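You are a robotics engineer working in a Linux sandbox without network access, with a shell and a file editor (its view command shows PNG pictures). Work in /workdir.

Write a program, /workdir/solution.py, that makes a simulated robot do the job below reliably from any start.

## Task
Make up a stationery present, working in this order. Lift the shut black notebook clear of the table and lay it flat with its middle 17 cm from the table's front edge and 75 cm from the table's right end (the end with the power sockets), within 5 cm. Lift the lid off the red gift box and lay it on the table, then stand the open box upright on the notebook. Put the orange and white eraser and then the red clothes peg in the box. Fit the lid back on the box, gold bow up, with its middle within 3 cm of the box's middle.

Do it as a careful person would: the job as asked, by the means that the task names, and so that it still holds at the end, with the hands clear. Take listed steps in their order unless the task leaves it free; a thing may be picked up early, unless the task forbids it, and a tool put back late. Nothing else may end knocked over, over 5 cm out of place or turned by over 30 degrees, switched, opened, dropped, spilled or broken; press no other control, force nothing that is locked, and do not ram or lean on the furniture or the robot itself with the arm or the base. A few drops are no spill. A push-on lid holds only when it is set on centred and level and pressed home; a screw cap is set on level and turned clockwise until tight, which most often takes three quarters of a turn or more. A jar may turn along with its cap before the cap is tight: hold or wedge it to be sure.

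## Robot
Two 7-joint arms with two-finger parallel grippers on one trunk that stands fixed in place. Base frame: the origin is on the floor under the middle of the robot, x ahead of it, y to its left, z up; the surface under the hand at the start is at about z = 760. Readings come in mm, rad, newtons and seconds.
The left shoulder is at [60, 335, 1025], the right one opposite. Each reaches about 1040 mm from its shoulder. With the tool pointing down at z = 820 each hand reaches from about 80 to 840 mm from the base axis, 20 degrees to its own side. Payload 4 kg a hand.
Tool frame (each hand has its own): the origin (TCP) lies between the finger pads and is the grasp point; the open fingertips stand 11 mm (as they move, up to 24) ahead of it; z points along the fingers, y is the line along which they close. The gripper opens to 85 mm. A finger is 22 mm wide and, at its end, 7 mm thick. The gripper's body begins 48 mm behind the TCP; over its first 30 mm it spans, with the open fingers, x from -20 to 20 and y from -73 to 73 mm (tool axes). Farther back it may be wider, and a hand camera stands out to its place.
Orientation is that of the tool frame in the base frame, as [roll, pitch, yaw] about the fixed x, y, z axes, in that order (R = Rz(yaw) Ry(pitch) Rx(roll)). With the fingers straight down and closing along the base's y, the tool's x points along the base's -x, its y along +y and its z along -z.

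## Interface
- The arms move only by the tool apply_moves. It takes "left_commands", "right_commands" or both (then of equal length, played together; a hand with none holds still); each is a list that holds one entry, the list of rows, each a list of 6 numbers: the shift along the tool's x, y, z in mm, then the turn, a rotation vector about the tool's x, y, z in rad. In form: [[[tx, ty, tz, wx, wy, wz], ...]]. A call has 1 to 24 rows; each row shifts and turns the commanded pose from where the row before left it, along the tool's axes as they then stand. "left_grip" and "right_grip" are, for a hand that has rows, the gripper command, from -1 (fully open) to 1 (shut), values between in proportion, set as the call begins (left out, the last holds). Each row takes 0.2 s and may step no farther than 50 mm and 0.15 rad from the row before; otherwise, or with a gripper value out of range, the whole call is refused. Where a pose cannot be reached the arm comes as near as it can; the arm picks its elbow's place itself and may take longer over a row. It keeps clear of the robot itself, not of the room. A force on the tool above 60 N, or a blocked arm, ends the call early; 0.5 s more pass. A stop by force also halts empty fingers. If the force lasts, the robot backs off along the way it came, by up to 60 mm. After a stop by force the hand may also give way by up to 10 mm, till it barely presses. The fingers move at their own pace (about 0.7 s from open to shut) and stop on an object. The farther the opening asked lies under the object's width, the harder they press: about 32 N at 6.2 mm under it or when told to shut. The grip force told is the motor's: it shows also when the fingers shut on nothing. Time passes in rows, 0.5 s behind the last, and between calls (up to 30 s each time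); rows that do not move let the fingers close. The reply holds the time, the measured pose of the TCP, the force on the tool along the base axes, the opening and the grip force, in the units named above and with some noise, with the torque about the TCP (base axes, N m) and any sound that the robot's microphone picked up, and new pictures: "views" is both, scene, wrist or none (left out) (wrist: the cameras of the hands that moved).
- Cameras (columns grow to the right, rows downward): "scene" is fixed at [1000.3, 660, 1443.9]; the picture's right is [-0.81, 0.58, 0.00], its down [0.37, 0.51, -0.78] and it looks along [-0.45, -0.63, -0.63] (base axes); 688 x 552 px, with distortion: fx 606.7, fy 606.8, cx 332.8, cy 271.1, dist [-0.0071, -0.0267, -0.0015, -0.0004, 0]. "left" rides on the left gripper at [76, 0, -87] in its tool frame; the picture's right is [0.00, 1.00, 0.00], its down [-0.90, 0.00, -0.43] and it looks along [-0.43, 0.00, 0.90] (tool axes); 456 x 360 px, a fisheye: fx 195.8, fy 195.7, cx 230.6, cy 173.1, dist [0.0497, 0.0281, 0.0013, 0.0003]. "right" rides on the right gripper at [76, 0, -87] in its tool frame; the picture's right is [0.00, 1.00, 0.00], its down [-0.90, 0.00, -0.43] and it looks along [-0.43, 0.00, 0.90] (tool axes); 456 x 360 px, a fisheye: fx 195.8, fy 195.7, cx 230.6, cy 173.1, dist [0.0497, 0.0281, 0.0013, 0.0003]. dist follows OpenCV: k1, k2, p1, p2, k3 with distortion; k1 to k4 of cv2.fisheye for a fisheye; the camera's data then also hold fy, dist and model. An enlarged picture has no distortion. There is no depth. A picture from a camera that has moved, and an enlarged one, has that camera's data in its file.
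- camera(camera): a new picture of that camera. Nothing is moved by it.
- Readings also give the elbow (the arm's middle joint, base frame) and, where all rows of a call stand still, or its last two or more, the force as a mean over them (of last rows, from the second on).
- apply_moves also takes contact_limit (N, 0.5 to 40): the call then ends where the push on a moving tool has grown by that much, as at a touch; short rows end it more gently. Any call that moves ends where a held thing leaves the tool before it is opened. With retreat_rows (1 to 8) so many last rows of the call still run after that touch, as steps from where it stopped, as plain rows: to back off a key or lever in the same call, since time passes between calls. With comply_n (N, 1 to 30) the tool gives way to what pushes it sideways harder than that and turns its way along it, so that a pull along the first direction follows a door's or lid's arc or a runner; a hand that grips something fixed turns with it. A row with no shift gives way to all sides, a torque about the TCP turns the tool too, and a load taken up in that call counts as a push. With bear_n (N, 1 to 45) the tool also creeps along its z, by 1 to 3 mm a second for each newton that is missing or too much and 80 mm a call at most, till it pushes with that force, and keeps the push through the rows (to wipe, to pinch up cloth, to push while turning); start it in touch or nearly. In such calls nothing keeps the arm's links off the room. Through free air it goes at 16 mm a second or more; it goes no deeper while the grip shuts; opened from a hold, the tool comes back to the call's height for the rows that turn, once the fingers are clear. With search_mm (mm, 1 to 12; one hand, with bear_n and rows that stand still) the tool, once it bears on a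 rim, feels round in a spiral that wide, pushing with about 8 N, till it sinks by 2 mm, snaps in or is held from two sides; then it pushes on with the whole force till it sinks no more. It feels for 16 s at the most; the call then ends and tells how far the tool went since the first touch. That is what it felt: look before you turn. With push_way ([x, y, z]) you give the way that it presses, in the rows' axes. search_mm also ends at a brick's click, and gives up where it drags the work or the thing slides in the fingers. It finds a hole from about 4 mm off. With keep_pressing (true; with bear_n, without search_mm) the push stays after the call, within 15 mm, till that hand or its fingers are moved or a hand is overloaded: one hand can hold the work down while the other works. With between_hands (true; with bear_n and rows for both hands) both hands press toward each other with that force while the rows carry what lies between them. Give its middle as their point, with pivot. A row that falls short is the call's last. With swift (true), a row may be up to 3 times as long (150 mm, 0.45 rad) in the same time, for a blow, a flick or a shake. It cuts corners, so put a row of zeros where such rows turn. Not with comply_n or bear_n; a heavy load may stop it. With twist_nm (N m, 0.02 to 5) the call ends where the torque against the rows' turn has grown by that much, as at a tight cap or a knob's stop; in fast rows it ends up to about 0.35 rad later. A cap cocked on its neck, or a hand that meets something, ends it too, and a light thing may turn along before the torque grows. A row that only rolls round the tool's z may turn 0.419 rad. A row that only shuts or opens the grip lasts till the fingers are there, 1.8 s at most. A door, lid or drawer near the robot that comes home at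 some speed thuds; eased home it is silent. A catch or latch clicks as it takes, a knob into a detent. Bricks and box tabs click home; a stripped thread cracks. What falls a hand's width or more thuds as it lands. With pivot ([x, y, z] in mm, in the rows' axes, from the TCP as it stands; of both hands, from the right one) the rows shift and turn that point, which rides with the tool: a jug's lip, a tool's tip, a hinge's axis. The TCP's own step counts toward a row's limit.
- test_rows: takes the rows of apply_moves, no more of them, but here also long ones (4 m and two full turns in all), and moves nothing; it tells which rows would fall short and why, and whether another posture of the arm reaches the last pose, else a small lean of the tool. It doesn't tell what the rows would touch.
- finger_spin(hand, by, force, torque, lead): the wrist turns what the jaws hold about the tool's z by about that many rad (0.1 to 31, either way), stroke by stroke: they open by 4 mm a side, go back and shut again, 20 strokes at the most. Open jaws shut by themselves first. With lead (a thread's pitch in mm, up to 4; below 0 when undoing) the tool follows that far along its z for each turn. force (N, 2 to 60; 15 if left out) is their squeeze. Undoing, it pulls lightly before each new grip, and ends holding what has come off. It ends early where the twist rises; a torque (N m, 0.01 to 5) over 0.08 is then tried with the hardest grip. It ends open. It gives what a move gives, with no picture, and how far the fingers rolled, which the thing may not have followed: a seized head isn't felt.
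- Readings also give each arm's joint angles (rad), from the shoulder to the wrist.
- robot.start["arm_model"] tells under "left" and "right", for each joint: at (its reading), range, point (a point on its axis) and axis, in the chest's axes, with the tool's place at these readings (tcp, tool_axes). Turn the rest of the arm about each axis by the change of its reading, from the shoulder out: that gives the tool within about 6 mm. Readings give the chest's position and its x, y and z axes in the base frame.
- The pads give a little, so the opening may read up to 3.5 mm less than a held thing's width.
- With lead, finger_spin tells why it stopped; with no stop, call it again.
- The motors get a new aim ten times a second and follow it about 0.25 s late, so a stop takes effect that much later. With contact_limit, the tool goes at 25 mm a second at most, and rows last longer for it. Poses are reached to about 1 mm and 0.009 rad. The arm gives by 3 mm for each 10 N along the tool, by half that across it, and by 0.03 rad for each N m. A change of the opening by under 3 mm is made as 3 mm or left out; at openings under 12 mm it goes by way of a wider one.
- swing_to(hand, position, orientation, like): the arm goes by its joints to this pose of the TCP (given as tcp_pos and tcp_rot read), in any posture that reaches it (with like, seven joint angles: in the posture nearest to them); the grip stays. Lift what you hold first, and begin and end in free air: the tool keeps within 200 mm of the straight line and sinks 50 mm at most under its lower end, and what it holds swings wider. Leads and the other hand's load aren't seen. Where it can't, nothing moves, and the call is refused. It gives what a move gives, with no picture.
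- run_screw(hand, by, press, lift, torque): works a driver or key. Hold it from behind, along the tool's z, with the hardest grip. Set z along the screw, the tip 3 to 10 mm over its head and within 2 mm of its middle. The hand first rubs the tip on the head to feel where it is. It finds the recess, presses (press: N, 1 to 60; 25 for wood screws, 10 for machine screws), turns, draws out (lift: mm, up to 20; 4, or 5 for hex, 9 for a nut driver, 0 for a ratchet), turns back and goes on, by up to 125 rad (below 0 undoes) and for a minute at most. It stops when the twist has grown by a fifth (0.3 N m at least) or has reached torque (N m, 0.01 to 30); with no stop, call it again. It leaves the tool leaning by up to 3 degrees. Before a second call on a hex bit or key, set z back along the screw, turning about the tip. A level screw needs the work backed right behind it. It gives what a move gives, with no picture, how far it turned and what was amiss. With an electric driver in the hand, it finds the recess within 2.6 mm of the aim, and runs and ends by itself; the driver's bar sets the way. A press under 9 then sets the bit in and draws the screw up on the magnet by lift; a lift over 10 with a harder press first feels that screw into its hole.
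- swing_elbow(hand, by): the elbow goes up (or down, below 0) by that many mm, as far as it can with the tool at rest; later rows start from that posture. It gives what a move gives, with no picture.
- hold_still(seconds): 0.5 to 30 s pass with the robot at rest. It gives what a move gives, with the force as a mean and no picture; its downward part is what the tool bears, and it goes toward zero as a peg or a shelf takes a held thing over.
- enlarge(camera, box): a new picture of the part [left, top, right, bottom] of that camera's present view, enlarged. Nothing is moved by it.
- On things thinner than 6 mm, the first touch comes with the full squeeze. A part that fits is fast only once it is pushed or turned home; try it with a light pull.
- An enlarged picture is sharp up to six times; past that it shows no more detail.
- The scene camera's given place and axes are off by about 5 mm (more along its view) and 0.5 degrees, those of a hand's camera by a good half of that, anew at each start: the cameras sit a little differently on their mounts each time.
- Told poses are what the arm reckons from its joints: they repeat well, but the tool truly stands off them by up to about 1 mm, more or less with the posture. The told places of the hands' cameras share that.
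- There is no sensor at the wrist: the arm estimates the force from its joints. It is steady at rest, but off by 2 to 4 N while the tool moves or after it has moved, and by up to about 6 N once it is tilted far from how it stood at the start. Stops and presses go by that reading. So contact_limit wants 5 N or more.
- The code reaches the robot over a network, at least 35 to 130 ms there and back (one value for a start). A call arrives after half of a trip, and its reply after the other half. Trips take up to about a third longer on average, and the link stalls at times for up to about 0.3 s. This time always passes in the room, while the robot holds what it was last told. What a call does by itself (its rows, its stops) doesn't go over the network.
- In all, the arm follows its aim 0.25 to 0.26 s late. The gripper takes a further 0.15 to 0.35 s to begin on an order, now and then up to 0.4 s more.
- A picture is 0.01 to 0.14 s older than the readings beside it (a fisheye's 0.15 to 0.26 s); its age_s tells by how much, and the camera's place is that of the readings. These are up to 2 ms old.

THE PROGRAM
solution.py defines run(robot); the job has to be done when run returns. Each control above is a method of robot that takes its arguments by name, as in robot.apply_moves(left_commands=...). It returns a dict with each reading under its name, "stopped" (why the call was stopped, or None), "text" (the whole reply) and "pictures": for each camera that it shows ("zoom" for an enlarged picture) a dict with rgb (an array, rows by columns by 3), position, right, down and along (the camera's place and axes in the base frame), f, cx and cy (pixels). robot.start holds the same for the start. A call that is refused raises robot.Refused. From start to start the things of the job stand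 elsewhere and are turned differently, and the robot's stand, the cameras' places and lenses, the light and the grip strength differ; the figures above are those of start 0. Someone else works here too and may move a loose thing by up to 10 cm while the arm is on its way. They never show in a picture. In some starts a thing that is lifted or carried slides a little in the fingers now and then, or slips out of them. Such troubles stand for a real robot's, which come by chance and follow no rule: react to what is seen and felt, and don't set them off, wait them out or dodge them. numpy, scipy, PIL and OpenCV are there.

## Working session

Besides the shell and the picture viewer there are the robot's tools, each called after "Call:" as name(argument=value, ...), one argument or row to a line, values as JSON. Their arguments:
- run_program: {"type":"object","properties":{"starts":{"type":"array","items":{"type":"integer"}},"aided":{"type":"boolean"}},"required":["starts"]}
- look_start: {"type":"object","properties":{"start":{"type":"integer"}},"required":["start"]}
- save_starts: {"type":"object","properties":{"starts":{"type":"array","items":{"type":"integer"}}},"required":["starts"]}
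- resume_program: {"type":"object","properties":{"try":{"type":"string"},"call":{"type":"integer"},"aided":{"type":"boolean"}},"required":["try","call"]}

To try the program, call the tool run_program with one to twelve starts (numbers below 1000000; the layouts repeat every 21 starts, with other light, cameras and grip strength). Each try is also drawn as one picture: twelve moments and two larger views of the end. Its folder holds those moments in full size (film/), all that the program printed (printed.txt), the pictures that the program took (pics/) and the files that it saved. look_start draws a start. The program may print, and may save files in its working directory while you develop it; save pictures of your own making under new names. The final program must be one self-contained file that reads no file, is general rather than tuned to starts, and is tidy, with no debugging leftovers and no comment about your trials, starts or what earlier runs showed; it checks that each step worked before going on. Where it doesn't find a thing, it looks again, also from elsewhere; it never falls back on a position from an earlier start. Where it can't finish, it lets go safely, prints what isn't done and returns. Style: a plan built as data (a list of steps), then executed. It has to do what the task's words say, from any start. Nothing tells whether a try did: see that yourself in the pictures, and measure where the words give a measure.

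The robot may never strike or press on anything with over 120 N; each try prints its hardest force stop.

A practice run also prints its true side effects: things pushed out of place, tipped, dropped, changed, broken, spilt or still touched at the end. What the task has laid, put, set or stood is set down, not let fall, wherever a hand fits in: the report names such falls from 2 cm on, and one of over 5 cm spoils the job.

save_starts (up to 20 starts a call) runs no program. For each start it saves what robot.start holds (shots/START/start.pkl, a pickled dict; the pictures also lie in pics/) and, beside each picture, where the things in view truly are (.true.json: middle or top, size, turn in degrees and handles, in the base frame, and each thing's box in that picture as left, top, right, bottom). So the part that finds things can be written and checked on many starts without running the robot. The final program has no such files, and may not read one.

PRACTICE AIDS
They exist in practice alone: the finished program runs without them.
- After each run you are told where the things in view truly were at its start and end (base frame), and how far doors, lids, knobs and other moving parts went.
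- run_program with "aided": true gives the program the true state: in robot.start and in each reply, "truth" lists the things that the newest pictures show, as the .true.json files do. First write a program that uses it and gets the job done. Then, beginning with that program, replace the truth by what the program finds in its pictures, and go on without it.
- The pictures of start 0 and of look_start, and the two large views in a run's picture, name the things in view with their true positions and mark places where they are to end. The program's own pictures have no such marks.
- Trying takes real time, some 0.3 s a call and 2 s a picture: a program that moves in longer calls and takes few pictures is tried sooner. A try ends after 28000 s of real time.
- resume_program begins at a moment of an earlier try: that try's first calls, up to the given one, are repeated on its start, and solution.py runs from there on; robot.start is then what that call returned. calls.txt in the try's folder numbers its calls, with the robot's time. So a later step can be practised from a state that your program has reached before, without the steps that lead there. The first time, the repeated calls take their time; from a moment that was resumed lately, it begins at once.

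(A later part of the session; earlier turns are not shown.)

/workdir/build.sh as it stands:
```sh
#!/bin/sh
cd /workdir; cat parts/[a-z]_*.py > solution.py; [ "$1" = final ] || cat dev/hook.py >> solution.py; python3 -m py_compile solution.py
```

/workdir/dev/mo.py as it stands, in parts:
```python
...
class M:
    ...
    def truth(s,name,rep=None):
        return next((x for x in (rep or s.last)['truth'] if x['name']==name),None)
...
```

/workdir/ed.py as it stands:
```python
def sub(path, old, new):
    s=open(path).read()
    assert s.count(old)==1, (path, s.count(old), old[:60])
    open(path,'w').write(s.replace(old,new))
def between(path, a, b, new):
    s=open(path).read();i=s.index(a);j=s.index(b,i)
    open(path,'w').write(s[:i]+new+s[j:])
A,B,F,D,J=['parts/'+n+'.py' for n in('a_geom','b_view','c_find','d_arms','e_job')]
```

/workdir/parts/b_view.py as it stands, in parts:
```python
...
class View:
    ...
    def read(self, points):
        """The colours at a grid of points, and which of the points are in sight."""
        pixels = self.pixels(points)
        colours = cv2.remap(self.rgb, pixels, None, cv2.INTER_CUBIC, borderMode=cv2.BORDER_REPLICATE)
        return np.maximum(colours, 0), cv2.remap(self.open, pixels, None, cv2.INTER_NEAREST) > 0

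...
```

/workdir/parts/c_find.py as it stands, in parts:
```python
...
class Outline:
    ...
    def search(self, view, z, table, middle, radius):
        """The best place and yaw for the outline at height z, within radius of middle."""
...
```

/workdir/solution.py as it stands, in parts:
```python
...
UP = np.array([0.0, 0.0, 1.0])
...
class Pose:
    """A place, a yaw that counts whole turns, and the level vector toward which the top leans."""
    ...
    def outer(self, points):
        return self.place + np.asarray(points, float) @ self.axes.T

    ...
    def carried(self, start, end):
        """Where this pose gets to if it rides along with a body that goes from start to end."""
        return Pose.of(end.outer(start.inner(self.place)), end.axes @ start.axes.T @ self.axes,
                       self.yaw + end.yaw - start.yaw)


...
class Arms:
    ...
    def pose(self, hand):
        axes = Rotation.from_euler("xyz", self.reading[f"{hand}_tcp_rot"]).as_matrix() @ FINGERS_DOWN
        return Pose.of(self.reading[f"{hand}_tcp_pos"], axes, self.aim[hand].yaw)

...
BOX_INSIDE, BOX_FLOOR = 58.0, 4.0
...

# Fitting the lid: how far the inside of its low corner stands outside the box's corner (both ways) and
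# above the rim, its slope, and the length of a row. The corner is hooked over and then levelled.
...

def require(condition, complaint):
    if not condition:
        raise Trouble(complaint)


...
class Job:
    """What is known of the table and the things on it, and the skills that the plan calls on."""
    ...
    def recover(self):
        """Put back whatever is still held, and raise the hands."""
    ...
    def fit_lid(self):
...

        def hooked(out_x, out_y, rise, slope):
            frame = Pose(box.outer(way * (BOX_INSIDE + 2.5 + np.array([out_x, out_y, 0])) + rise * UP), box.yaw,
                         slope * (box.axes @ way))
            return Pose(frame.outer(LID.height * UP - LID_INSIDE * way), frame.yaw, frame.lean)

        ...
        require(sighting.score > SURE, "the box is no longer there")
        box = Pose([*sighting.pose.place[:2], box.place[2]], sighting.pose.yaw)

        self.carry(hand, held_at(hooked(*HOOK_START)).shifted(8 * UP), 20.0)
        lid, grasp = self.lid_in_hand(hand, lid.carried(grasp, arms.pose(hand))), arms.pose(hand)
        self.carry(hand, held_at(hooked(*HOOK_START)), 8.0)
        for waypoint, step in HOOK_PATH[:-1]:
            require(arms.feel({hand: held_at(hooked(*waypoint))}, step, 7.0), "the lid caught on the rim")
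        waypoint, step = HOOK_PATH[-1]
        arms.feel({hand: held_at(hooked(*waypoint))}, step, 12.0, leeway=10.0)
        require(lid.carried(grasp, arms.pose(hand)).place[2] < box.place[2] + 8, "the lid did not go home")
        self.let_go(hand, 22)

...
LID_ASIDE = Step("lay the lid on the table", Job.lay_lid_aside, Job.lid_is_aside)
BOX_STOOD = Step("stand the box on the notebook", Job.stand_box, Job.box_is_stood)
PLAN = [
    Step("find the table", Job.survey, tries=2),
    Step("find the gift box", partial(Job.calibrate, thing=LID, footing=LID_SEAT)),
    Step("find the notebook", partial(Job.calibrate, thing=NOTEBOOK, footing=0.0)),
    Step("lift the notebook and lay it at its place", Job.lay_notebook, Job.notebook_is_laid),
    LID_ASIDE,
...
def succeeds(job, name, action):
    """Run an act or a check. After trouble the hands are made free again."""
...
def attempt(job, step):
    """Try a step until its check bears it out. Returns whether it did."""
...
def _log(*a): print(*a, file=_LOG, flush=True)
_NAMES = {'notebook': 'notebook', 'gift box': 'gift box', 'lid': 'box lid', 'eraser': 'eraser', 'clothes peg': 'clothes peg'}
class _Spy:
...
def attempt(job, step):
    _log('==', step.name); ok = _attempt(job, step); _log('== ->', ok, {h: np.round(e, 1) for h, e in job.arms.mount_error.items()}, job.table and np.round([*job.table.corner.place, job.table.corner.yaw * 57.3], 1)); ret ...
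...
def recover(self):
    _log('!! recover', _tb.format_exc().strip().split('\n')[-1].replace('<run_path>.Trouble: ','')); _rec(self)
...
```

```bash
cd /workdir; cat > t13.py <<'E'
import glob,re,sys,numpy as np
for d in sorted(glob.glob('runs/'+sys.argv[1])):
    try:L=open(d+'/log.txt').read().split('\n')
    except:continue
    T={};on=False;k=None;out=''
    for l in L+['  999 t0 apply']:
        m=re.match(r'\s+TRUE (.+?) \[(.+?)\] (\S+) (\d+)',l)
        if m:T[m[1]]=(np.array(eval(m[2])),float(m[3]),int(m[4]));continue
        if l.startswith('== fit'):on=True
        if not on or 'gift box' not in T:continue
        m=re.search(r'fit 0.00 \[.*835\. *\].*-> \S+ \[(.+?)\] yaw (\S+)',l)
        if m and k is None:
            e=np.array(m[1].split(),float);b0=T['gift box'];k=0;out='est-true %s %.1f nb %d %s|'%(np.round(e[:2]-b0[0][:2]),(float(m[2])-b0[1]+45)%90-45,T['notebook'][1]%180,(b0[0]-T['notebook'][0])[:2])
        if k is not None and re.match(r'\s+\d+ t\d+ apply',l):
            k+=1
            if k==7:out+=' hooked %s y%d'%((T['gift box'][0]-b0[0])[:2],T['gift box'][1]-b0[1])
            if k==8:out+=' level: box %s t%d lid-box %s t%d y%d'%((T['gift box'][0]-b0[0])[:2],T['gift box'][2],(T['box lid'][0]-T['gift box'][0]),T['box lid'][2],(T['box lid'][1]-T['gift box'][1]+45)%90-45);break
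    if out:print(d[5:].replace('start',''),re.sub(r'[\[\]]|\.(?!\d)','',re.sub(' +',' ',out)))
E
python3 t13.py '0[12][4-9]_start*' | head -34; python3 t13.py '02[01]_start*'
```

```text
014_4 est-true 0 1 -0.4 nb 0 -3 0| hooked  3 -4 y-1 level: box  7 -5 t0 lid-box  0 0 45 t1 y0
014_5 est-true 0 3 0.8 nb 90  1 -3| hooked  4 -2 y0 level: box  8 -4 t0 lid-box  0 -1 45 t0 y0
014_6 est-true -0 2 0.0 nb 0 -3 0| hooked  2 -2 y-1 level: box  6 -4 t0 lid-box  1 0 45 t1 y0
014_7 est-true -0 2 0.0 nb 0 -5 1| hooked  4 -4 y0 level: box  6 -5 t0 lid-box  1 0 45 t0 y1
014_8 est-true 1 1 -0.4 nb 90 -3 -2| hooked  3 -4 y-1 level: box  6 -5 t0 lid-box  1 0 47 t1 y0
015_10 est-true -0 2 0.0 nb 0 -4 -1| hooked  4 -4 y0 level: box  6 -5 t0 lid-box  1 0 45 t1 y0
015_11 est-true 0 1 -0.1 nb 0 -4 1| hooked  3 -4 y-1 level: box  6 -6 t0 lid-box  1 1 45 t1 y0
015_12 est-true -0 1 -0.3 nb 0 -4 2| hooked  2 -3 y-1 level: box  5 -5 t0 lid-box  1 0 45 t1 y0
015_13 est-true 1 2 0.3 nb 0 -2 -1| hooked  4 -2 y0 level: box  6 -3 t0 lid-box  1 0 45 t1 y0
015_14 est-true 0 2 -0.1 nb 0 1 0| hooked  2 -4 y-1 level: box  5 -6 t0 lid-box  1 0 44 t3 y0
015_15 est-true -0 3 0.2 nb 90  0 -3| hooked  1 -2 y0 level: box  6 -4 t0 lid-box  1 -1 45 t2 y0
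015_16 est-true 2 3 0.9 nb 90 -1 2| hooked  5 -3 y0 level: box  5 -3 t0 lid-box  0 1 54 t4 y0
015_17 est-true 1 2 0.2 nb 90 -1 -4| hooked  3 -3 y0 level: box  6 -5 t0 lid-box  1 0 46 t1 y0
015_18 est-true 1 2 0.2 nb 0  1 -1| hooked  3 -3 y-1 level: box  6 -6 t0 lid-box  1 0 46 t0 y0
015_19 est-true 0 2 0.1 nb 90 -1 2| hooked  5 -3 y-1 level: box  5 -3 t0 lid-box  2 -1 45 t1 y1
015_2 est-true 1 0 -0.3 nb 90 0 3| hooked  2 -2 y-1 level: box  6 -4 t0 lid-box  0 -1 46 t1 y0
015_9 est-true -0 2 0.4 nb 90 0 0| hooked  5 -3 y0 level: box  7 -2 t0 lid-box  0 1 43 t3 y-1
016_20 est-true -1 1 -0.1 nb 0 2 1| hooked  2 -2 y0 level: box  6 -5 t0 lid-box  1 0 46 t1 y0
018_42 est-true 0 2 0.4 nb 89 -2 4| hooked  4 -4 y0 level: box  6 -5 t0 lid-box  1 0 45 t1 y1
018_45 est-true -0 3 -0.6 nb 90 0 1| hooked  1 -2 y0 level: box  4 -5 t0 lid-box  0 0 46 t1 y-1
018_50 est-true 0 2 0.1 nb 90 -2 -3| hooked 0 0 y0 level: box 0 0 t0 lid-box -19 108 16 t37 y15
018_51 est-true 1 2 -0.5 nb 90 -2 3| hooked 0 0 y0 level: box 0 0 t0 lid-box -2 94 16 t37 y1
018_54 est-true -1 1 0.2 nb 0 -3 2| hooked  3 -3 y0 level: box  6 -5 t0 lid-box  1 1 46 t0 y0
018_59 est-true 0 3 -0.3 nb 90 -4 -2| hooked  2 -2 y0 level: box  5 -5 t0 lid-box  1 0 45 t0 y0
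019_42 est-true 0 2 -0.3 nb 90 -1 2| hooked  2 -2 y-1 level: box  2 -2 t0 lid-box -2 5 60 t10 y0
019_43 est-true 0 2 0.2 nb 0 -2 -1| hooked  5 -3 y0 level: box  7 -4 t0 lid-box  1 0 46 t1 y1
019_44 est-true 0 2 0.0 nb 90 -2 2| hooked  3 -2 y-1 level: box  7 -4 t0 lid-box  0 0 46 t1 y0
019_50 est-true -0 3 -0.2 nb 90 -3 0| hooked 0 0 y0 level: box 0 0 t0 lid-box -13 99 18 t41 y13
019_51 est-true -0 3 0.0 nb 90 -2 2| hooked 0 0 y0 level: box 0 0 t0 lid-box  0 98 16 t37 y0
020_47 est-true -0 2 0.0 nb 90  0 -5| hooked  2 -3 y-1 level: box  5 -4 t0 lid-box  0 0 45 t0 y0
020_49 est-true 1 1 0.2 nb 0  -3 -10| hooked  2 -2 y0 level: box  2 -2 t0 lid-box -2 5 60 t10 y0
020_52 est-true -0 3 -0.4 nb 90 -2 8| hooked  3 -3 y-1 level: box  6 -4 t0 lid-box  0 0 44 t1 y0
020_55 est-true 1 2 -0.3 nb 0 -6 1| hooked 0 0 y0 level: box 0 0 t0 lid-box -14 129 -11 t6 y-1
020_56 est-true 0 2 0.4 nb 0 1 2| hooked 0 0 y0 level: box 0 0 t0 lid-box  2 224 -18 t180 y7
020_57 est-true -2 1 0.3 nb 90 -1 -2| hooked  2 -3 y0 level: box  5 -4 t0 lid-box  1 -1 45 t1 y0
020_58 est-true 1 2 0.6 nb 90 -3 5| hooked  2 -3 y0 level: box  6 -5 t0 lid-box  1 0 46 t0 y0
021_46 est-true 0 2 0.1 nb 1 -3 -1| hooked  4 -4 y0 level: box  6 -4 t0 lid-box  1 0 45 t1 y0
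021_48 est-true -0 2 0.1 nb 0 -3 0| hooked  2 -2 y0 level: box  6 -5 t0 lid-box  1 1 46 t1 y0
021_53 est-true 0 2 -0.1 nb 179 -3 -4| hooked  2 -2 y0 level: box  5 -4 t0 lid-box  1 0 47 t1 y0
021_60 est-true 0 2 -0.5 nb 0 0 0| hooked  2 -2 y-1 level: box  2 -2 t0 lid-box -2 4 61 t9 y0
021_61 est-true 0 1 -0.2 nb 90 -2 3| hooked  3 -3 y-1 level: box  5 -7 t4 lid-box  2 0 46 t5 y1
021_62 est-true 0 2 -0.3 nb 0 0 1| hooked  3 -3 y-1 level: box  7 -4 t0 lid-box  0 -1 44 t1 y0
021_63 est-true -1 4 0.1 nb 90 -1 1| hooked  2 -2 y-1 level: box  5 -4 t0 lid-box  1 -1 46 t1 y0
021_64 est-true 0 0 0.4 nb 0 -6 3| hooked  4 -4 y0 level: box  7 -5 t0 lid-box  2 0 45 t1 y0
021_65 est-true -0 2 -0.4 nb 90 -1 3| hooked  2 -2 y-1 level: box  6 -3 t0 lid-box  1 -1 46 t0 y0
021_66 est-true -1 2 0.2 nb 90 -2 3| hooked  1 -2 y0 level: box  5 -4 t0 lid-box  1 -1 46 t1 y0
021_69 est-true 1 1 0.5 nb 0 -5 13| hooked  3 -3 y0 level: box  6 -4 t0 lid-box  1 -1 46 t2 y0
021_74 est-true 0 2 0.1 nb 0 -4 0| hooked  5 -6 y-2 level: box  9 -7 t0 lid-box  1 1 44 t5 y0
```

```bash
cd /workdir; python3 - <<'E'
from ed import *
between(J,"# Fitting the lid:","def require(",'''# Fitting the lid: how far the inside of its low corner stands outside the box's corner (both ways) and above
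# the rim, and its slope (both ways). The corner is hooked over, and draws the box along while the lid is levelled.
HOOK_START = (5.0, 5.0, 12.0, 0.125, 0.125)
HOOK_PATH = [((5.0, 5.0, -11.0, 0.125, 0.125), 4.0), ((-2.0, 5.0, -11.0, 0.125, 0.125), 2.0), ((-2.0, -2.0, -11.0, 0.125, 0.125), 2.0),
             ((-3.0, -3.0, -11.0, 0.125, 0.125), 1.0), ((-4.5, -4.5, -11.0, 0.0, 0.0), 1.5), ((-3.5, -3.5, -30.0, 0.0, 0.0), 4.0)]


''')
sub(J,'''        def hooked(out_x, out_y, rise, slope):
            frame = Pose(box.outer(way * (BOX_INSIDE + 2.5 + np.array([out_x, out_y, 0])) + rise * UP), box.yaw,
                         slope * (box.axes @ way))
''','''        def hooked(out_x, out_y, rise, slope_x, slope_y):
            frame = Pose(box.outer(way * (BOX_INSIDE + 2.5 + np.array([out_x, out_y, 0])) + rise * UP), box.yaw,
                         box.axes @ (way * (slope_x, slope_y, 0)))
''')
sub(J,'''        waypoint, step = HOOK_PATH[-1]
''','''        levelled = self.lid_in_hand(hand, lid.carried(grasp, arms.pose(hand)))
        require(np.linalg.norm(levelled.lean) < 0.05, "the lid caught on the rim")
        waypoint, step = HOOK_PATH[-1]
''')
E
cat > dev/fits.py <<'E'


# ---- development: repeat the fit with several paths
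_s = 0.125
_IN = [((5.0, 5.0, -11.0, _s, _s), 4.0), ((-1.5, 5.0, -11.0, _s, _s), 2.0), ((-1.5, -1.0, -11.0, _s, _s), 2.0)]
_VAR = VARIANTS
_lih = Job.lid_in_hand
_cur = {'v': '', 'n': 0}
def lid_in_hand(self, hand, expected):
    p = _lih(self, hand, expected); _cur['n'] += 1
    if _cur['n'] == 2:
        T = self.robot.truth; l, b = T['box lid'], T['gift box']
        _log('@@', _cur['v'], 'seen %.1f' % np.degrees(np.linalg.norm(p.lean)), 'lid', l['tilt'], 'box', b['tilt'], 'rel', *(np.array(l['centre']) - b['centre']), 'lean', *np.degrees(p.lean).round(1))
    return p
Job.lid_in_hand = lid_in_hand
def _note(s, rep):
    for t in rep.get('truth', []):
        if t['name'] in _NAMES.values(): s.truth[t['name']] = t
_Spy.note = _note
def run(robot):
    global HOOK_PATH
    job = Job(_Spy(robot))
    for step in PLAN[:6]:
        if not attempt(job, step): return
    for i in range(LOOPS):
        _cur['v'] = list(_VAR)[i % len(_VAR)]; HOOK_PATH = _VAR[_cur['v']]; _cur['n'] = 0
        try: job.fit_lid(); _log('@@ done', _cur['v'])
        except job.errors as e: _log('@@ fail', _cur['v'], e); job.recover()
        _VIEWS.clear()
        for need in (LID_ASIDE, BOX_STOOD):
            if not (succeeds(job, need.name, need.check) or attempt(job, need)): return
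import builtins
print = lambda *a, **k: builtins.print(*a, **k) if k else None
E
cat > fits.sh <<'E'
#!/bin/sh
cd /workdir; ./build.sh; python3 - "$1" "$2" <<'P'
import sys
s=open('dev/fits.py').read().replace('VARIANTS',sys.argv[1]).replace('LOOPS',sys.argv[2]);open('solution.py','a').write(s)
P
python3 -m py_compile solution.py
E
chmod +x fits.sh
./fits.sh "{'A':HOOK_PATH,'B':_IN+[((-3.0,-4.0,-11.0,_s,0.0),1.5),((-6.0,-4.5,-11.0,0.0,0.0),1.5),((-5.0,-3.5,-30.0,0.0,0.0),4.0)],'C':_IN+[((-6.0,-5.5,-11.0,0.0,0.0),1.2),((-5.0,-4.5,-30.0,0.0,0.0),4.0)],'D':_IN+[((-4.5,-2.5,-11.0,0.0,_s),1.5),((-5.0,-5.5,-11.0,0.0,0.0),1.5),((-4.0,-4.5,-30.0,0.0,0.0),4.0)]}" 20
```

```text
(no output)
```

Call:
run_program(
  starts=[61,74,16,9,14,69,15,58],
  aided=true,
)

```text
start 61: the program crashed; ended at 223 s after 111 calls; force stops 0; side effects: gift box lid is still touched; picture: runs/022_start61/film.png
truly, at the start (base frame, mm): notebook middle [485.0, -516.0, 766.0], turned 76.0 degrees; front strip top [490.0, -100.0, 760.0], turned -90.0 degrees; box lid middle [630.0, 50.0, 822.0], turned -90.0 degrees; craft table middle [795.0, -100.0, 380.0], turned -90.0 degrees; gift box middle [630.0, 50.0, 791.0], turned -90.0 degrees; eraser middle [704.0, -228.0, 766.0], turned 172.0 degrees; clothes peg middle [516.0, 50.0, 764.0], turned -134.0 degrees; red clothes peg leg middle [518.0, 43.0, 764.0], turned to -0.0 degrees (shut 0.0, open 15.0)
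truly, at the end (base frame, mm): notebook middle [539.0, -175.0, 766.0], turned 90.0 degrees; front strip top [490.0, -100.0, 760.0], turned -90.0 degrees; box lid middle [545.0, -179.0, 849.0], turned -90.0 degrees; craft table middle [795.0, -100.0, 380.0], turned -90.0 degrees; gift box middle [544.0, -179.0, 804.0], turned -90.0 degrees; eraser middle [704.0, -228.0, 766.0], turned 172.0 degrees; clothes peg middle [516.0, 50.0, 764.0], turned -134.0 degrees; red clothes peg leg middle [518.0, 43.0, 764.0], turned to -0.0 degrees (shut 0.0, open 15.0); glitter bauble middle [799.0, -263.0, 775.0], turned 41.0 degrees; glue gun switch middle [756.0, -351.0, 782.0], turned to 12.0 degrees (shut -12.0, open 12.0); wooden star middle [822.0, -244.0, 765.0], turned -170.0 degrees; hot glue stick middle [797.0, -357.0, 834.0], turned 11.0 degrees; frosted craft berry middle [838.0, -189.0, 768.0], turned -104.0 degrees; glitter bauble middle [859.0, -178.0, 775.0], turned 173.0 degrees; glue gun trigger middle [814.0, -354.0, 788.0], turned to -0.0 degrees (shut 0.0, open 20.0); frosted craft berry middle [859.0, -223.0, 768.0], turned -29.0 degrees
truly, parts that move: red clothes peg leg turns from 0 (shut) to 15 (open) degrees: -0 at the start, -0 to -0 on the way, -0 at the end; glue gun switch turns from -12 (shut) to 12 (open) degrees: 12 at the start, 12 to 12 on the way, 12 at the end; glue gun trigger turns from 0 (shut) to 20 (open) degrees: -0 at the start, -0 to -0 on the way, -0 at the end; glue gun stand turns from 55 (shut) to 0 (open) degrees: -0 at the start, -0 to -0 on the way, -0 at the end
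Traceback (most recent call last):
  File "solution.py", line 1376, in run
    try: job.fit_lid(); _log('@@ done', _cur['v'])
         ~~~~~~~~~~~^^
  File "solution.py", line 1232, in fit_lid
    levelled = self.lid_in_hand(hand, lid.carried(grasp, arms.pose(hand)))
  File "solution.py", line 1361, in lid_in_hand
    T = self.robot.truth; l, b = T['box lid'], T['gift box']
        ^^^^^^^^^^
AttributeError: 'Job' object has no attribute 'robot'

start 74: the program crashed; ended at 243 s after 121 calls; force stops 0; side effects: gift box lid is still touched; picture: runs/022_start74/film.png
truly, at the start (base frame, mm): notebook middle [547.0, -560.0, 766.0], turned -163.0 degrees; front strip top [490.0, -100.0, 760.0], turned -90.0 degrees; box lid middle [630.0, 50.0, 822.0], turned -90.0 degrees; craft table middle [795.0, -100.0, 380.0], turned -90.0 degrees; gift box middle [630.0, 50.0, 791.0], turned -90.0 degrees; eraser middle [688.0, -173.0, 766.0], turned 74.0 degrees; clothes peg middle [511.0, 179.0, 764.0], turned 164.0 degrees; red clothes peg leg middle [505.0, 174.0, 764.0], turned to -0.0 degrees (shut 0.0, open 15.0); glue gun switch middle [756.0, -351.0, 782.0], turned to 12.0 degrees (shut -12.0, open 12.0); hot glue stick middle [797.0, -357.0, 834.0], turned 11.0 degrees; glue gun feed collar middle [821.0, -352.0, 822.0], slid to -0.0 (shut 0.0, open 4.0); glitter bauble middle [799.0, -263.0, 775.0], turned 41.0 degrees; glue gun middle [808.0, -355.0, 800.0], turned 11.0 degrees; glue gun trigger middle [814.0, -354.0, 788.0], turned to -0.0 degrees (shut 0.0, open 20.0)
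truly, at the end (base frame, mm): notebook middle [542.0, -169.0, 766.0], turned -180.0 degrees; front strip top [490.0, -100.0, 760.0], turned -90.0 degrees; box lid middle [547.0, -173.0, 850.0], turned -90.0 degrees; craft table middle [795.0, -100.0, 380.0], turned -90.0 degrees; gift box middle [546.0, -173.0, 804.0], turned -90.0 degrees; eraser middle [688.0, -173.0, 766.0], turned 74.0 degrees; clothes peg middle [511.0, 179.0, 764.0], turned 164.0 degrees; glitter bauble middle [799.0, -263.0, 775.0], turned 41.0 degrees; glue gun switch middle [756.0, -351.0, 782.0], turned to 12.0 degrees (shut -12.0, open 12.0); wooden star middle [822.0, -244.0, 765.0], turned -170.0 degrees; frosted craft berry middle [838.0, -189.0, 768.0], turned -104.0 degrees; hot glue stick middle [797.0, -357.0, 834.0], turned 11.0 degrees; glitter bauble middle [859.0, -178.0, 775.0], turned 173.0 degrees; frosted craft berry middle [859.0, -223.0, 768.0], turned -29.0 degrees; glue gun feed collar middle [821.0, -352.0, 822.0], slid to -0.0 (shut 0.0, open 4.0); glue gun trigger middle [814.0, -354.0, 788.0], turned to -0.0 degrees (shut 0.0, open 20.0)
truly, parts that move: red clothes peg leg turns from 0 (shut) to 15 (open) degrees: -0 at the start, -0 to -0 on the way, -0 at the end; glue gun switch turns from -12 (shut) to 12 (open) degrees: 12 at the start, 12 to 12 on the way, 12 at the end; glue gun feed collar slides from 0 (shut) to 4 (open) mm: -0 at the start, -0 to -0 on the way, -0 at the end; glue gun trigger turns from 0 (shut) to 20 (open) degrees: -0 at the start, -0 to -0 on the way, -0 at the end; glue gun stand turns from 55 (shut) to 0 (open) degrees: -0 at the start, -0 to -0 on the way, -0 at the end
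Traceback (most recent call last):
  File "solution.py", line 1376, in run
    try: job.fit_lid(); _log('@@ done', _cur['v'])
         ~~~~~~~~~~~^^
  File "solution.py", line 1232, in fit_lid
    levelled = self.lid_in_hand(hand, lid.carried(grasp, arms.pose(hand)))
  File "solution.py", line 1361, in lid_in_hand
    T = self.robot.truth; l, b = T['box lid'], T['gift box']
        ^^^^^^^^^^
AttributeError: 'Job' object has no attribute 'robot'

start 16: the program crashed; ended at 219 s after 114 calls; force stops 0; side effects: gift box lid is still touched; picture: runs/022_start16/film.png
truly, at the start (base frame, mm): notebook middle [562.0, -287.0, 766.0], turned 111.0 degrees; front strip top [540.0, -100.0, 760.0], turned -90.0 degrees; box lid middle [680.0, 50.0, 822.0], turned -90.0 degrees; craft table middle [845.0, -100.0, 380.0], turned -90.0 degrees; gift box middle [680.0, 50.0, 791.0], turned -90.0 degrees; eraser middle [699.0, -338.0, 766.0], turned 146.0 degrees; clothes peg middle [539.0, 117.0, 764.0], turned 42.0 degrees; red clothes peg leg middle [538.0, 124.0, 764.0], turned to -0.0 degrees (shut 0.0, open 15.0); glue gun switch middle [806.0, -351.0, 782.0], turned to 12.0 degrees (shut -12.0, open 12.0)
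truly, at the end (base frame, mm): notebook middle [588.0, -173.0, 766.0], turned 90.0 degrees; front strip top [540.0, -100.0, 760.0], turned -90.0 degrees; box lid middle [595.0, -178.0, 850.0], turned -91.0 degrees; craft table middle [845.0, -100.0, 380.0], turned -90.0 degrees; gift box middle [594.0, -178.0, 804.0], turned -91.0 degrees; eraser middle [699.0, -338.0, 766.0], turned 146.0 degrees; clothes peg middle [539.0, 117.0, 764.0], turned 42.0 degrees; glitter bauble middle [849.0, -263.0, 775.0], turned 41.0 degrees; glue gun switch middle [806.0, -351.0, 782.0], turned to 12.0 degrees (shut -12.0, open 12.0); wooden star middle [872.0, -244.0, 765.0], turned -170.0 degrees; frosted craft berry middle [888.0, -189.0, 768.0], turned -104.0 degrees; hot glue stick middle [847.0, -357.0, 834.0], turned 11.0 degrees; red clothes peg leg middle [538.0, 124.0, 764.0], turned to -0.0 degrees (shut 0.0, open 15.0); glitter bauble middle [909.0, -178.0, 775.0], turned 173.0 degrees; glue gun feed collar middle [871.0, -352.0, 822.0], slid to -0.0 (shut 0.0, open 4.0); frosted craft berry middle [909.0, -223.0, 768.0], turned -29.0 degrees
truly, parts that move: red clothes peg leg turns from 0 (shut) to 15 (open) degrees: -0 at the start, -0 to -0 on the way, -0 at the end; glue gun switch turns from -12 (shut) to 12 (open) degrees: 12 at the start, 12 to 12 on the way, 12 at the end; glue gun feed collar slides from 0 (shut) to 4 (open) mm: -0 at the start, -0 to -0 on the way, -0 at the end; glue gun trigger turns from 0 (shut) to 20 (open) degrees: -0 at the start, -0 to -0 on the way, -0 at the end; glue gun stand turns from 55 (shut) to 0 (open) degrees: -0 at the start, -0 to -0 on the way, -0 at the end
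Traceback (most recent call last):
  File "solution.py", line 1376, in run
    try: job.fit_lid(); _log('@@ done', _cur['v'])
         ~~~~~~~~~~~^^
  File "solution.py", line 1232, in fit_lid
    levelled = self.lid_in_hand(hand, lid.carried(grasp, arms.pose(hand)))
  File "solution.py", line 1361, in lid_in_hand
    T = self.robot.truth; l, b = T['box lid'], T['gift box']
        ^^^^^^^^^^
AttributeError: 'Job' object has no attribute 'robot'

start 9: the program crashed; ended at 200 s after 101 calls; force stops 0; side effects: gift box lid is still touched; picture: runs/022_start9/film.png
truly, at the start (base frame, mm): notebook middle [472.0, -198.0, 766.0], turned 76.0 degrees; front strip top [490.0, -100.0, 760.0], turned -90.0 degrees; box lid middle [630.0, 50.0, 822.0], turned -90.0 degrees; craft table middle [795.0, -100.0, 380.0], turned -90.0 degrees; gift box middle [630.0, 50.0, 791.0], turned -90.0 degrees; eraser middle [638.0, -300.0, 766.0], turned 122.0 degrees; clothes peg middle [515.0, 316.0, 764.0], turned -99.0 degrees; red clothes peg leg middle [521.0, 312.0, 764.0], turned to -0.0 degrees (shut 0.0, open 15.0)
truly, at the end (base frame, mm): notebook middle [539.0, -166.0, 766.0], turned 90.0 degrees; front strip top [490.0, -100.0, 760.0], turned -90.0 degrees; box lid middle [547.0, -168.0, 849.0], turned -90.0 degrees; craft table middle [795.0, -100.0, 380.0], turned -90.0 degrees; gift box middle [546.0, -168.0, 804.0], turned -90.0 degrees; eraser middle [638.0, -300.0, 766.0], turned 122.0 degrees; clothes peg middle [515.0, 316.0, 764.0], turned -99.0 degrees; glitter bauble middle [799.0, -263.0, 775.0], turned 41.0 degrees; glue gun switch middle [756.0, -351.0, 782.0], turned to 12.0 degrees (shut -12.0, open 12.0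); wooden star middle [822.0, -244.0, 765.0], turned -170.0 degrees; frosted craft berry middle [838.0, -188.0, 768.0], turned -104.0 degrees; hot glue stick middle [797.0, -357.0, 834.0], turned 11.0 degrees; glitter bauble middle [859.0, -177.0, 775.0], turned 173.0 degrees; frosted craft berry middle [859.0, -223.0, 768.0], turned -29.0 degrees; glue gun trigger middle [814.0, -354.0, 788.0], turned to -0.0 degrees (shut 0.0, open 20.0); glue gun middle [808.0, -355.0, 800.0], turned 11.0 degrees
truly, parts that move: red clothes peg leg turns from 0 (shut) to 15 (open) degrees: -0 at the start, -0 to -0 on the way, -0 at the end; glue gun switch turns from -12 (shut) to 12 (open) degrees: 12 at the start, 12 to 12 on the way, 12 at the end; glue gun trigger turns from 0 (shut) to 20 (open) degrees: -0 at the start, -0 to -0 on the way, -0 at the end
Traceback (most recent call last):
  File "solution.py", line 1376, in run
    try: job.fit_lid(); _log('@@ done', _cur['v'])
         ~~~~~~~~~~~^^
  File "solution.py", line 1232, in fit_lid
    levelled = self.lid_in_hand(hand, lid.carried(grasp, arms.pose(hand)))
  File "solution.py", line 1361, in lid_in_hand
    T = self.robot.truth; l, b = T['box lid'], T['gift box']
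        ^^^^^^^^^^
AttributeError: 'Job' object has no attribute 'robot'

start 14: the program crashed; ended at 205 s after 100 calls; force stops 0; side effects: gift box lid is still touched; picture: runs/022_start14/film.png
truly, at the start (base frame, mm): notebook middle [483.0, -391.0, 766.0], turned 28.0 degrees; front strip top [490.0, -50.0, 760.0], turned -90.0 degrees; box lid middle [630.0, 100.0, 822.0], turned -90.0 degrees; craft table middle [795.0, -50.0, 380.0], turned -90.0 degrees; gift box middle [630.0, 100.0, 791.0], turned -90.0 degrees; eraser middle [718.0, -199.0, 766.0], turned -113.0 degrees; clothes peg middle [516.0, 235.0, 764.0], turned 99.0 degrees; red clothes peg leg middle [509.0, 238.0, 764.0], turned to -0.0 degrees (shut 0.0, open 15.0)
truly, at the end (base frame, mm): notebook middle [532.0, -117.0, 766.0], turned 0.0 degrees; box lid middle [541.0, -121.0, 851.0], turned -90.0 degrees; craft table middle [795.0, -50.0, 380.0], turned -90.0 degrees; gift box middle [540.0, -121.0, 804.0], turned -90.0 degrees; eraser middle [718.0, -199.0, 766.0], turned -113.0 degrees; clothes peg middle [516.0, 235.0, 764.0], turned 99.0 degrees; glitter bauble middle [799.0, -213.0, 775.0], turned 41.0 degrees; glue gun switch middle [756.0, -301.0, 782.0], turned to 12.0 degrees (shut -12.0, open 12.0); wooden star middle [822.0, -194.0, 765.0], turned -170.0 degrees; frosted craft berry middle [838.0, -139.0, 768.0], turned -104.0 degrees; hot glue stick middle [797.0, -307.0, 834.0], turned 11.0 degrees; glitter bauble middle [859.0, -128.0, 775.0], turned 173.0 degrees; frosted craft berry middle [859.0, -173.0, 768.0], turned -29.0 degrees; glue gun trigger middle [814.0, -304.0, 788.0], turned to -0.0 degrees (shut 0.0, open 20.0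); glue gun middle [808.0, -305.0, 800.0], turned 11.0 degrees; wooden star middle [865.0, -154.0, 765.0], turned -158.0 degrees
truly, parts that move: red clothes peg leg turns from 0 (shut) to 15 (open) degrees: -0 at the start, -0 to -0 on the way, -0 at the end; glue gun trigger turns from 0 (shut) to 20 (open) degrees: -0 at the start, -0 to -0 on the way, -0 at the end; glue gun switch turns from -12 (shut) to 12 (open) degrees: 12 at the start, 12 to 12 on the way, 12 at the end; glue gun stand turns from 55 (shut) to 0 (open) degrees: -0 at the start, -0 to -0 on the way, -0 at the end
Traceback (most recent call last):
  File "solution.py", line 1376, in run
    try: job.fit_lid(); _log('@@ done', _cur['v'])
         ~~~~~~~~~~~^^
  File "solution.py", line 1232, in fit_lid
    levelled = self.lid_in_hand(hand, lid.carried(grasp, arms.pose(hand)))
  File "solution.py", line 1361, in lid_in_hand
    T = self.robot.truth; l, b = T['box lid'], T['gift box']
        ^^^^^^^^^^
AttributeError: 'Job' object has no attribute 'robot'

start 69: the program crashed; ended at 208 s after 102 calls; force stops 0; side effects: gift box lid is still touched; picture: runs/022_start69/film.png
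truly, at the start (base frame, mm): notebook middle [467.0, -116.0, 766.0], turned 169.0 degrees; front strip top [490.0, 0.0, 760.0], turned -90.0 degrees; box lid middle [630.0, 150.0, 822.0], turned -90.0 degrees; craft table middle [795.0, 0.0, 380.0], turned -90.0 degrees; gift box middle [630.0, 150.0, 791.0], turned -90.0 degrees; eraser middle [725.0, 28.0, 766.0], turned -32.0 degrees; clothes peg middle [458.0, 294.0, 764.0], turned -22.0 degrees; red clothes peg leg middle [464.0, 299.0, 764.0], turned to -0.0 degrees (shut 0.0, open 15.0)
truly, at the end (base frame, mm): notebook middle [538.0, -71.0, 766.0], turned 180.0 degrees; front strip top [490.0, 0.0, 760.0], turned -90.0 degrees; box lid middle [543.0, -75.0, 850.0], turned -90.0 degrees; craft table middle [795.0, 0.0, 380.0], turned -90.0 degrees; gift box middle [542.0, -75.0, 804.0], turned -90.0 degrees; eraser middle [725.0, 28.0, 766.0], turned -32.0 degrees; clothes peg middle [458.0, 294.0, 764.0], turned -22.0 degrees; glitter bauble middle [799.0, -163.0, 775.0], turned 41.0 degrees; glue gun switch middle [756.0, -251.0, 782.0], turned to 12.0 degrees (shut -12.0, open 12.0); wooden star middle [822.0, -144.0, 765.0], turned -170.0 degrees; hot glue stick middle [797.0, -257.0, 834.0], turned 11.0 degrees; frosted craft berry middle [838.0, -89.0, 768.0], turned -104.0 degrees; glitter bauble middle [859.0, -78.0, 775.0], turned 173.0 degrees; frosted craft berry middle [859.0, -123.0, 768.0], turned -29.0 degrees; glue gun trigger middle [814.0, -254.0, 788.0], turned to -0.0 degrees (shut 0.0, open 20.0); glue gun middle [808.0, -255.0, 800.0], turned 11.0 degrees
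truly, parts that move: red clothes peg leg turns from 0 (shut) to 15 (open) degrees: -0 at the start, -0 to -0 on the way, -0 at the end; glue gun switch turns from -12 (shut) to 12 (open) degrees: 12 at the start, 12 to 12 on the way, 12 at the end; glue gun trigger turns from 0 (shut) to 20 (open) degrees: -0 at the start, -0 to -0 on the way, -0 at the end
Traceback (most recent call last):
  File "solution.py", line 1376, in run
    try: job.fit_lid(); _log('@@ done', _cur['v'])
         ~~~~~~~~~~~^^
  File "solution.py", line 1232, in fit_lid
    levelled = self.lid_in_hand(hand, lid.carried(grasp, arms.pose(hand)))
  File "solution.py", line 1361, in lid_in_hand
    T = self.robot.truth; l, b = T['box lid'], T['gift box']
        ^^^^^^^^^^
AttributeError: 'Job' object has no attribute 'robot'

start 15: the program crashed; ended at 247 s after 125 calls; force stops 0; side effects: gift box lid is still touched; picture: runs/022_start15/film.png
truly, at the start (base frame, mm): notebook middle [554.0, -542.0, 766.0], turned -77.0 degrees; front strip top [540.0, -50.0, 760.0], turned -90.0 degrees; box lid middle [680.0, 100.0, 822.0], turned -90.0 degrees; craft table middle [845.0, -50.0, 380.0], turned -90.0 degrees; gift box middle [680.0, 100.0, 791.0], turned -90.0 degrees; eraser middle [674.0, -283.0, 766.0], turned -65.0 degrees; clothes peg middle [512.0, 165.0, 764.0], turned 117.0 degrees; red clothes peg leg middle [504.0, 166.0, 764.0], turned to -0.0 degrees (shut 0.0, open 15.0)
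truly, at the end (base frame, mm): notebook middle [584.0, -115.0, 766.0], turned -90.0 degrees; front strip top [540.0, -50.0, 760.0], turned -90.0 degrees; box lid middle [591.0, -125.0, 850.0], turned -90.0 degrees; craft table middle [845.0, -50.0, 380.0], turned -90.0 degrees; gift box middle [590.0, -125.0, 804.0], turned -90.0 degrees; eraser middle [674.0, -283.0, 766.0], turned -65.0 degrees; clothes peg middle [508.0, 165.0, 764.0], turned 112.0 degrees; glitter bauble middle [849.0, -213.0, 775.0], turned 41.0 degrees; glue gun switch middle [806.0, -301.0, 782.0], turned to 12.0 degrees (shut -12.0, open 12.0); wooden star middle [872.0, -194.0, 765.0], turned -170.0 degrees; hot glue stick middle [847.0, -307.0, 834.0], turned 11.0 degrees; frosted craft berry middle [888.0, -139.0, 768.0], turned -104.0 degrees; red clothes peg leg middle [501.0, 167.0, 764.0], turned to -0.0 degrees (shut 0.0, open 15.0); glitter bauble middle [909.0, -128.0, 775.0], turned 173.0 degrees; glue gun trigger middle [864.0, -304.0, 788.0], turned to -0.0 degrees (shut 0.0, open 20.0); frosted craft berry middle [909.0, -173.0, 768.0], turned -29.0 degrees
truly, parts that move: red clothes peg leg turns from 0 (shut) to 15 (open) degrees: -0 at the start, -0 to -0 on the way, -0 at the end; glue gun switch turns from -12 (shut) to 12 (open) degrees: 12 at the start, 12 to 12 on the way, 12 at the end; glue gun trigger turns from 0 (shut) to 20 (open) degrees: -0 at the start, -0 to -0 on the way, -0 at the end; glue gun stand turns from 55 (shut) to 0 (open) degrees: -0 at the start, -0 to -0 on the way, -0 at the end
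Traceback (most recent call last):
  File "solution.py", line 1376, in run
    try: job.fit_lid(); _log('@@ done', _cur['v'])
         ~~~~~~~~~~~^^
  File "solution.py", line 1232, in fit_lid
    levelled = self.lid_in_hand(hand, lid.carried(grasp, arms.pose(hand)))
  File "solution.py", line 1361, in lid_in_hand
    T = self.robot.truth; l, b = T['box lid'], T['gift box']
        ^^^^^^^^^^
AttributeError: 'Job' object has no attribute 'robot'

start 58: the program crashed; ended at 206 s after 101 calls; force stops 0; side effects: gift box lid is still touched; picture: runs/022_start58/film.png
truly, at the start (base frame, mm): notebook middle [562.0, -287.0, 766.0], turned 111.0 degrees; front strip top [540.0, -100.0, 760.0], turned -90.0 degrees; box lid middle [680.0, 50.0, 822.0], turned -90.0 degrees; craft table middle [845.0, -100.0, 380.0], turned -90.0 degrees; gift box middle [680.0, 50.0, 791.0], turned -90.0 degrees; eraser middle [699.0, -338.0, 766.0], turned 146.0 degrees; clothes peg middle [539.0, 117.0, 764.0], turned 42.0 degrees; red clothes peg leg middle [538.0, 124.0, 764.0], turned to -0.0 degrees (shut 0.0, open 15.0)
truly, at the end (base frame, mm): notebook middle [587.0, -164.0, 766.0], turned 90.0 degrees; front strip top [540.0, -100.0, 760.0], turned -90.0 degrees; box lid middle [592.0, -165.0, 849.0], turned -91.0 degrees; craft table middle [845.0, -100.0, 380.0], turned -90.0 degrees; gift box middle [592.0, -164.0, 804.0], turned -91.0 degrees; eraser middle [699.0, -338.0, 766.0], turned 146.0 degrees; clothes peg middle [539.0, 117.0, 764.0], turned 42.0 degrees; glitter bauble middle [849.0, -263.0, 775.0], turned 41.0 degrees; glue gun switch middle [806.0, -351.0, 782.0], turned to 12.0 degrees (shut -12.0, open 12.0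); red clothes peg leg middle [538.0, 124.0, 764.0], turned to -0.0 degrees (shut 0.0, open 15.0); wooden star middle [872.0, -244.0, 765.0], turned -170.0 degrees; frosted craft berry middle [888.0, -189.0, 768.0], turned -104.0 degrees; hot glue stick middle [847.0, -357.0, 834.0], turned 11.0 degrees; glitter bauble middle [909.0, -178.0, 775.0], turned 173.0 degrees; frosted craft berry middle [909.0, -223.0, 768.0], turned -29.0 degrees; glue gun trigger middle [864.0, -354.0, 788.0], turned to -0.0 degrees (shut 0.0, open 20.0)
truly, parts that move: red clothes peg leg turns from 0 (shut) to 15 (open) degrees: -0 at the start, -0 to -0 on the way, -0 at the end; glue gun switch turns from -12 (shut) to 12 (open) degrees: 12 at the start, 12 to 12 on the way, 12 at the end; glue gun trigger turns from 0 (shut) to 20 (open) degrees: -0 at the start, -0 to -0 on the way, -0 at the end; glue gun stand turns from 55 (shut) to 0 (open) degrees: -0 at the start, -0 to -0 on the way, -0 at the end
Traceback (most recent call last):
  File "solution.py", line 1376, in run
    try: job.fit_lid(); _log('@@ done', _cur['v'])
         ~~~~~~~~~~~^^
  File "solution.py", line 1232, in fit_lid
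    levelled = self.lid_in_hand(hand, lid.carried(grasp, arms.pose(hand)))
  File "solution.py", line 1361, in lid_in_hand
    T = self.robot.truth; l, b = T['box lid'], T['gift box']
        ^^^^^^^^^^
AttributeError: 'Job' object has no attribute 'robot'
```

```bash
cd /workdir; sed -i 's/T = self.robot.truth/T = self.arms.robot.truth/' dev/fits.py; sed -i '/^import builtins/,$d' dev/fits.py
cat >> dev/fits.py <<'E'
def print(*a, **k):
    import builtins
    if k: builtins.print(*a, **k)
E
./fits.sh "{'A':HOOK_PATH,'B':_IN+[((-3.0,-4.0,-11.0,_s,0.0),1.5),((-6.0,-4.5,-11.0,0.0,0.0),1.5),((-5.0,-3.5,-30.0,0.0,0.0),4.0)],'C':_IN+[((-6.0,-5.5,-11.0,0.0,0.0),1.2),((-5.0,-4.5,-30.0,0.0,0.0),4.0)],'D':_IN+[((-4.5,-2.5,-11.0,0.0,_s),1.5),((-5.0,-5.5,-11.0,0.0,0.0),1.5),((-4.0,-4.5,-30.0,0.0,0.0),4.0)]}" 32; tail -32 solution.py | head -14; grep -h " fit 0.00" runs/022_start*/log.txt | awk 'NR%3==0' | cut -c1-140 | tail -8
```

```text
# ---- development: repeat the fit with several paths
_s = 0.125
_IN = [((5.0, 5.0, -11.0, _s, _s), 4.0), ((-1.5, 5.0, -11.0, _s, _s), 2.0), ((-1.5, -1.0, -11.0, _s, _s), 2.0)]
_VAR = {'A':HOOK_PATH,'B':_IN+[((-3.0,-4.0,-11.0,_s,0.0),1.5),((-6.0,-4.5,-11.0,0.0,0.0),1.5),((-5.0,-3.5,-30.0,0.0,0.0),4.0)],'C':_IN+[((-6.0,-5.5,-11.0,0.0,0.0),1.2),((-5.0,-4.5,-30.0,0.0,0.0),4.0)],'D':_IN+[((-4.5,-2.5,-11.0,0.0,_s),1.5),((-5.0,-5.5,-11.0,0.0,0.0),1.5),((-4.0,-4.5,-30.0,0.0,0.0),4.0)]}
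_lih = Job.lid_in_hand
_cur = {'v': '', 'n': 0}
def lid_in_hand(self, hand, expected):
    p = _lih(self, hand, expected); _cur['n'] += 1
    if _cur['n'] == 2:
        T = self.arms.robot.truth; l, b = T['box lid'], T['gift box']
        _log('@@', _cur['v'], 'seen %.1f' % np.degrees(np.linalg.norm(p.lean)), 'lid', l['tilt'], 'box', b['tilt'], 'rel', *(np.array(l['centre']) - b['centre']), 'lean', *np.degrees(p.lean).round(1))
    return p
Job.lid_in_hand = lid_in_hand
def _note(s, rep):
    fit 0.00 [598.6 298.  822. ] yaw 89.5 lean [25.8  0. ] -> 0.83 [598.5 298.  789. ] yaw 89.5 lean [-0.7  0.4]
    fit 0.00 [598.6 298.  822. ] yaw 89.5 lean [-18.2  18.2] -> 0.83 [598.5 298.1 789. ] yaw 89.5 lean [-0.7  0.5]
    fit 0.00 [598.6 298.  822. ] yaw 89.5 lean [ -0.  -25.8] -> 0.83 [598.5 298.  789. ] yaw 89.5 lean [-0.7  0.4]
    fit 0.00 [598.5 297.5 822. ] yaw 89.4 lean [18.2 18.2] -> 0.82 [598.5 297.6 788.6] yaw 89.4 lean [-0.8  0.6]
    fit 0.00 [598.5 297.5 822. ] yaw 89.4 lean [-25.8   0. ] -> 0.81 [598.5 297.5 788.6] yaw 89.4 lean [-0.9  0.5]
    fit 0.00 [598.5 297.5 822. ] yaw 89.4 lean [ 18.2 -18.2] -> 0.80 [598.5 297.5 788.5] yaw 89.4 lean [-0.8  0.5]
    fit 0.00 [ 545.8 -173.6  852.2] yaw 89.7 lean [-0.1 -0.2] -> 1.00 [ 545.  -173.6  852.9] yaw 89.8 lean [-1.1 -0.2]
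    fit 0.00 [ 545.6 -168.3  852.5] yaw 89.8 lean [-0.2 -0.1] -> 1.00 [ 544.7 -168.7  853.1] yaw 90.0 lean [-1.3 -0.7]
```

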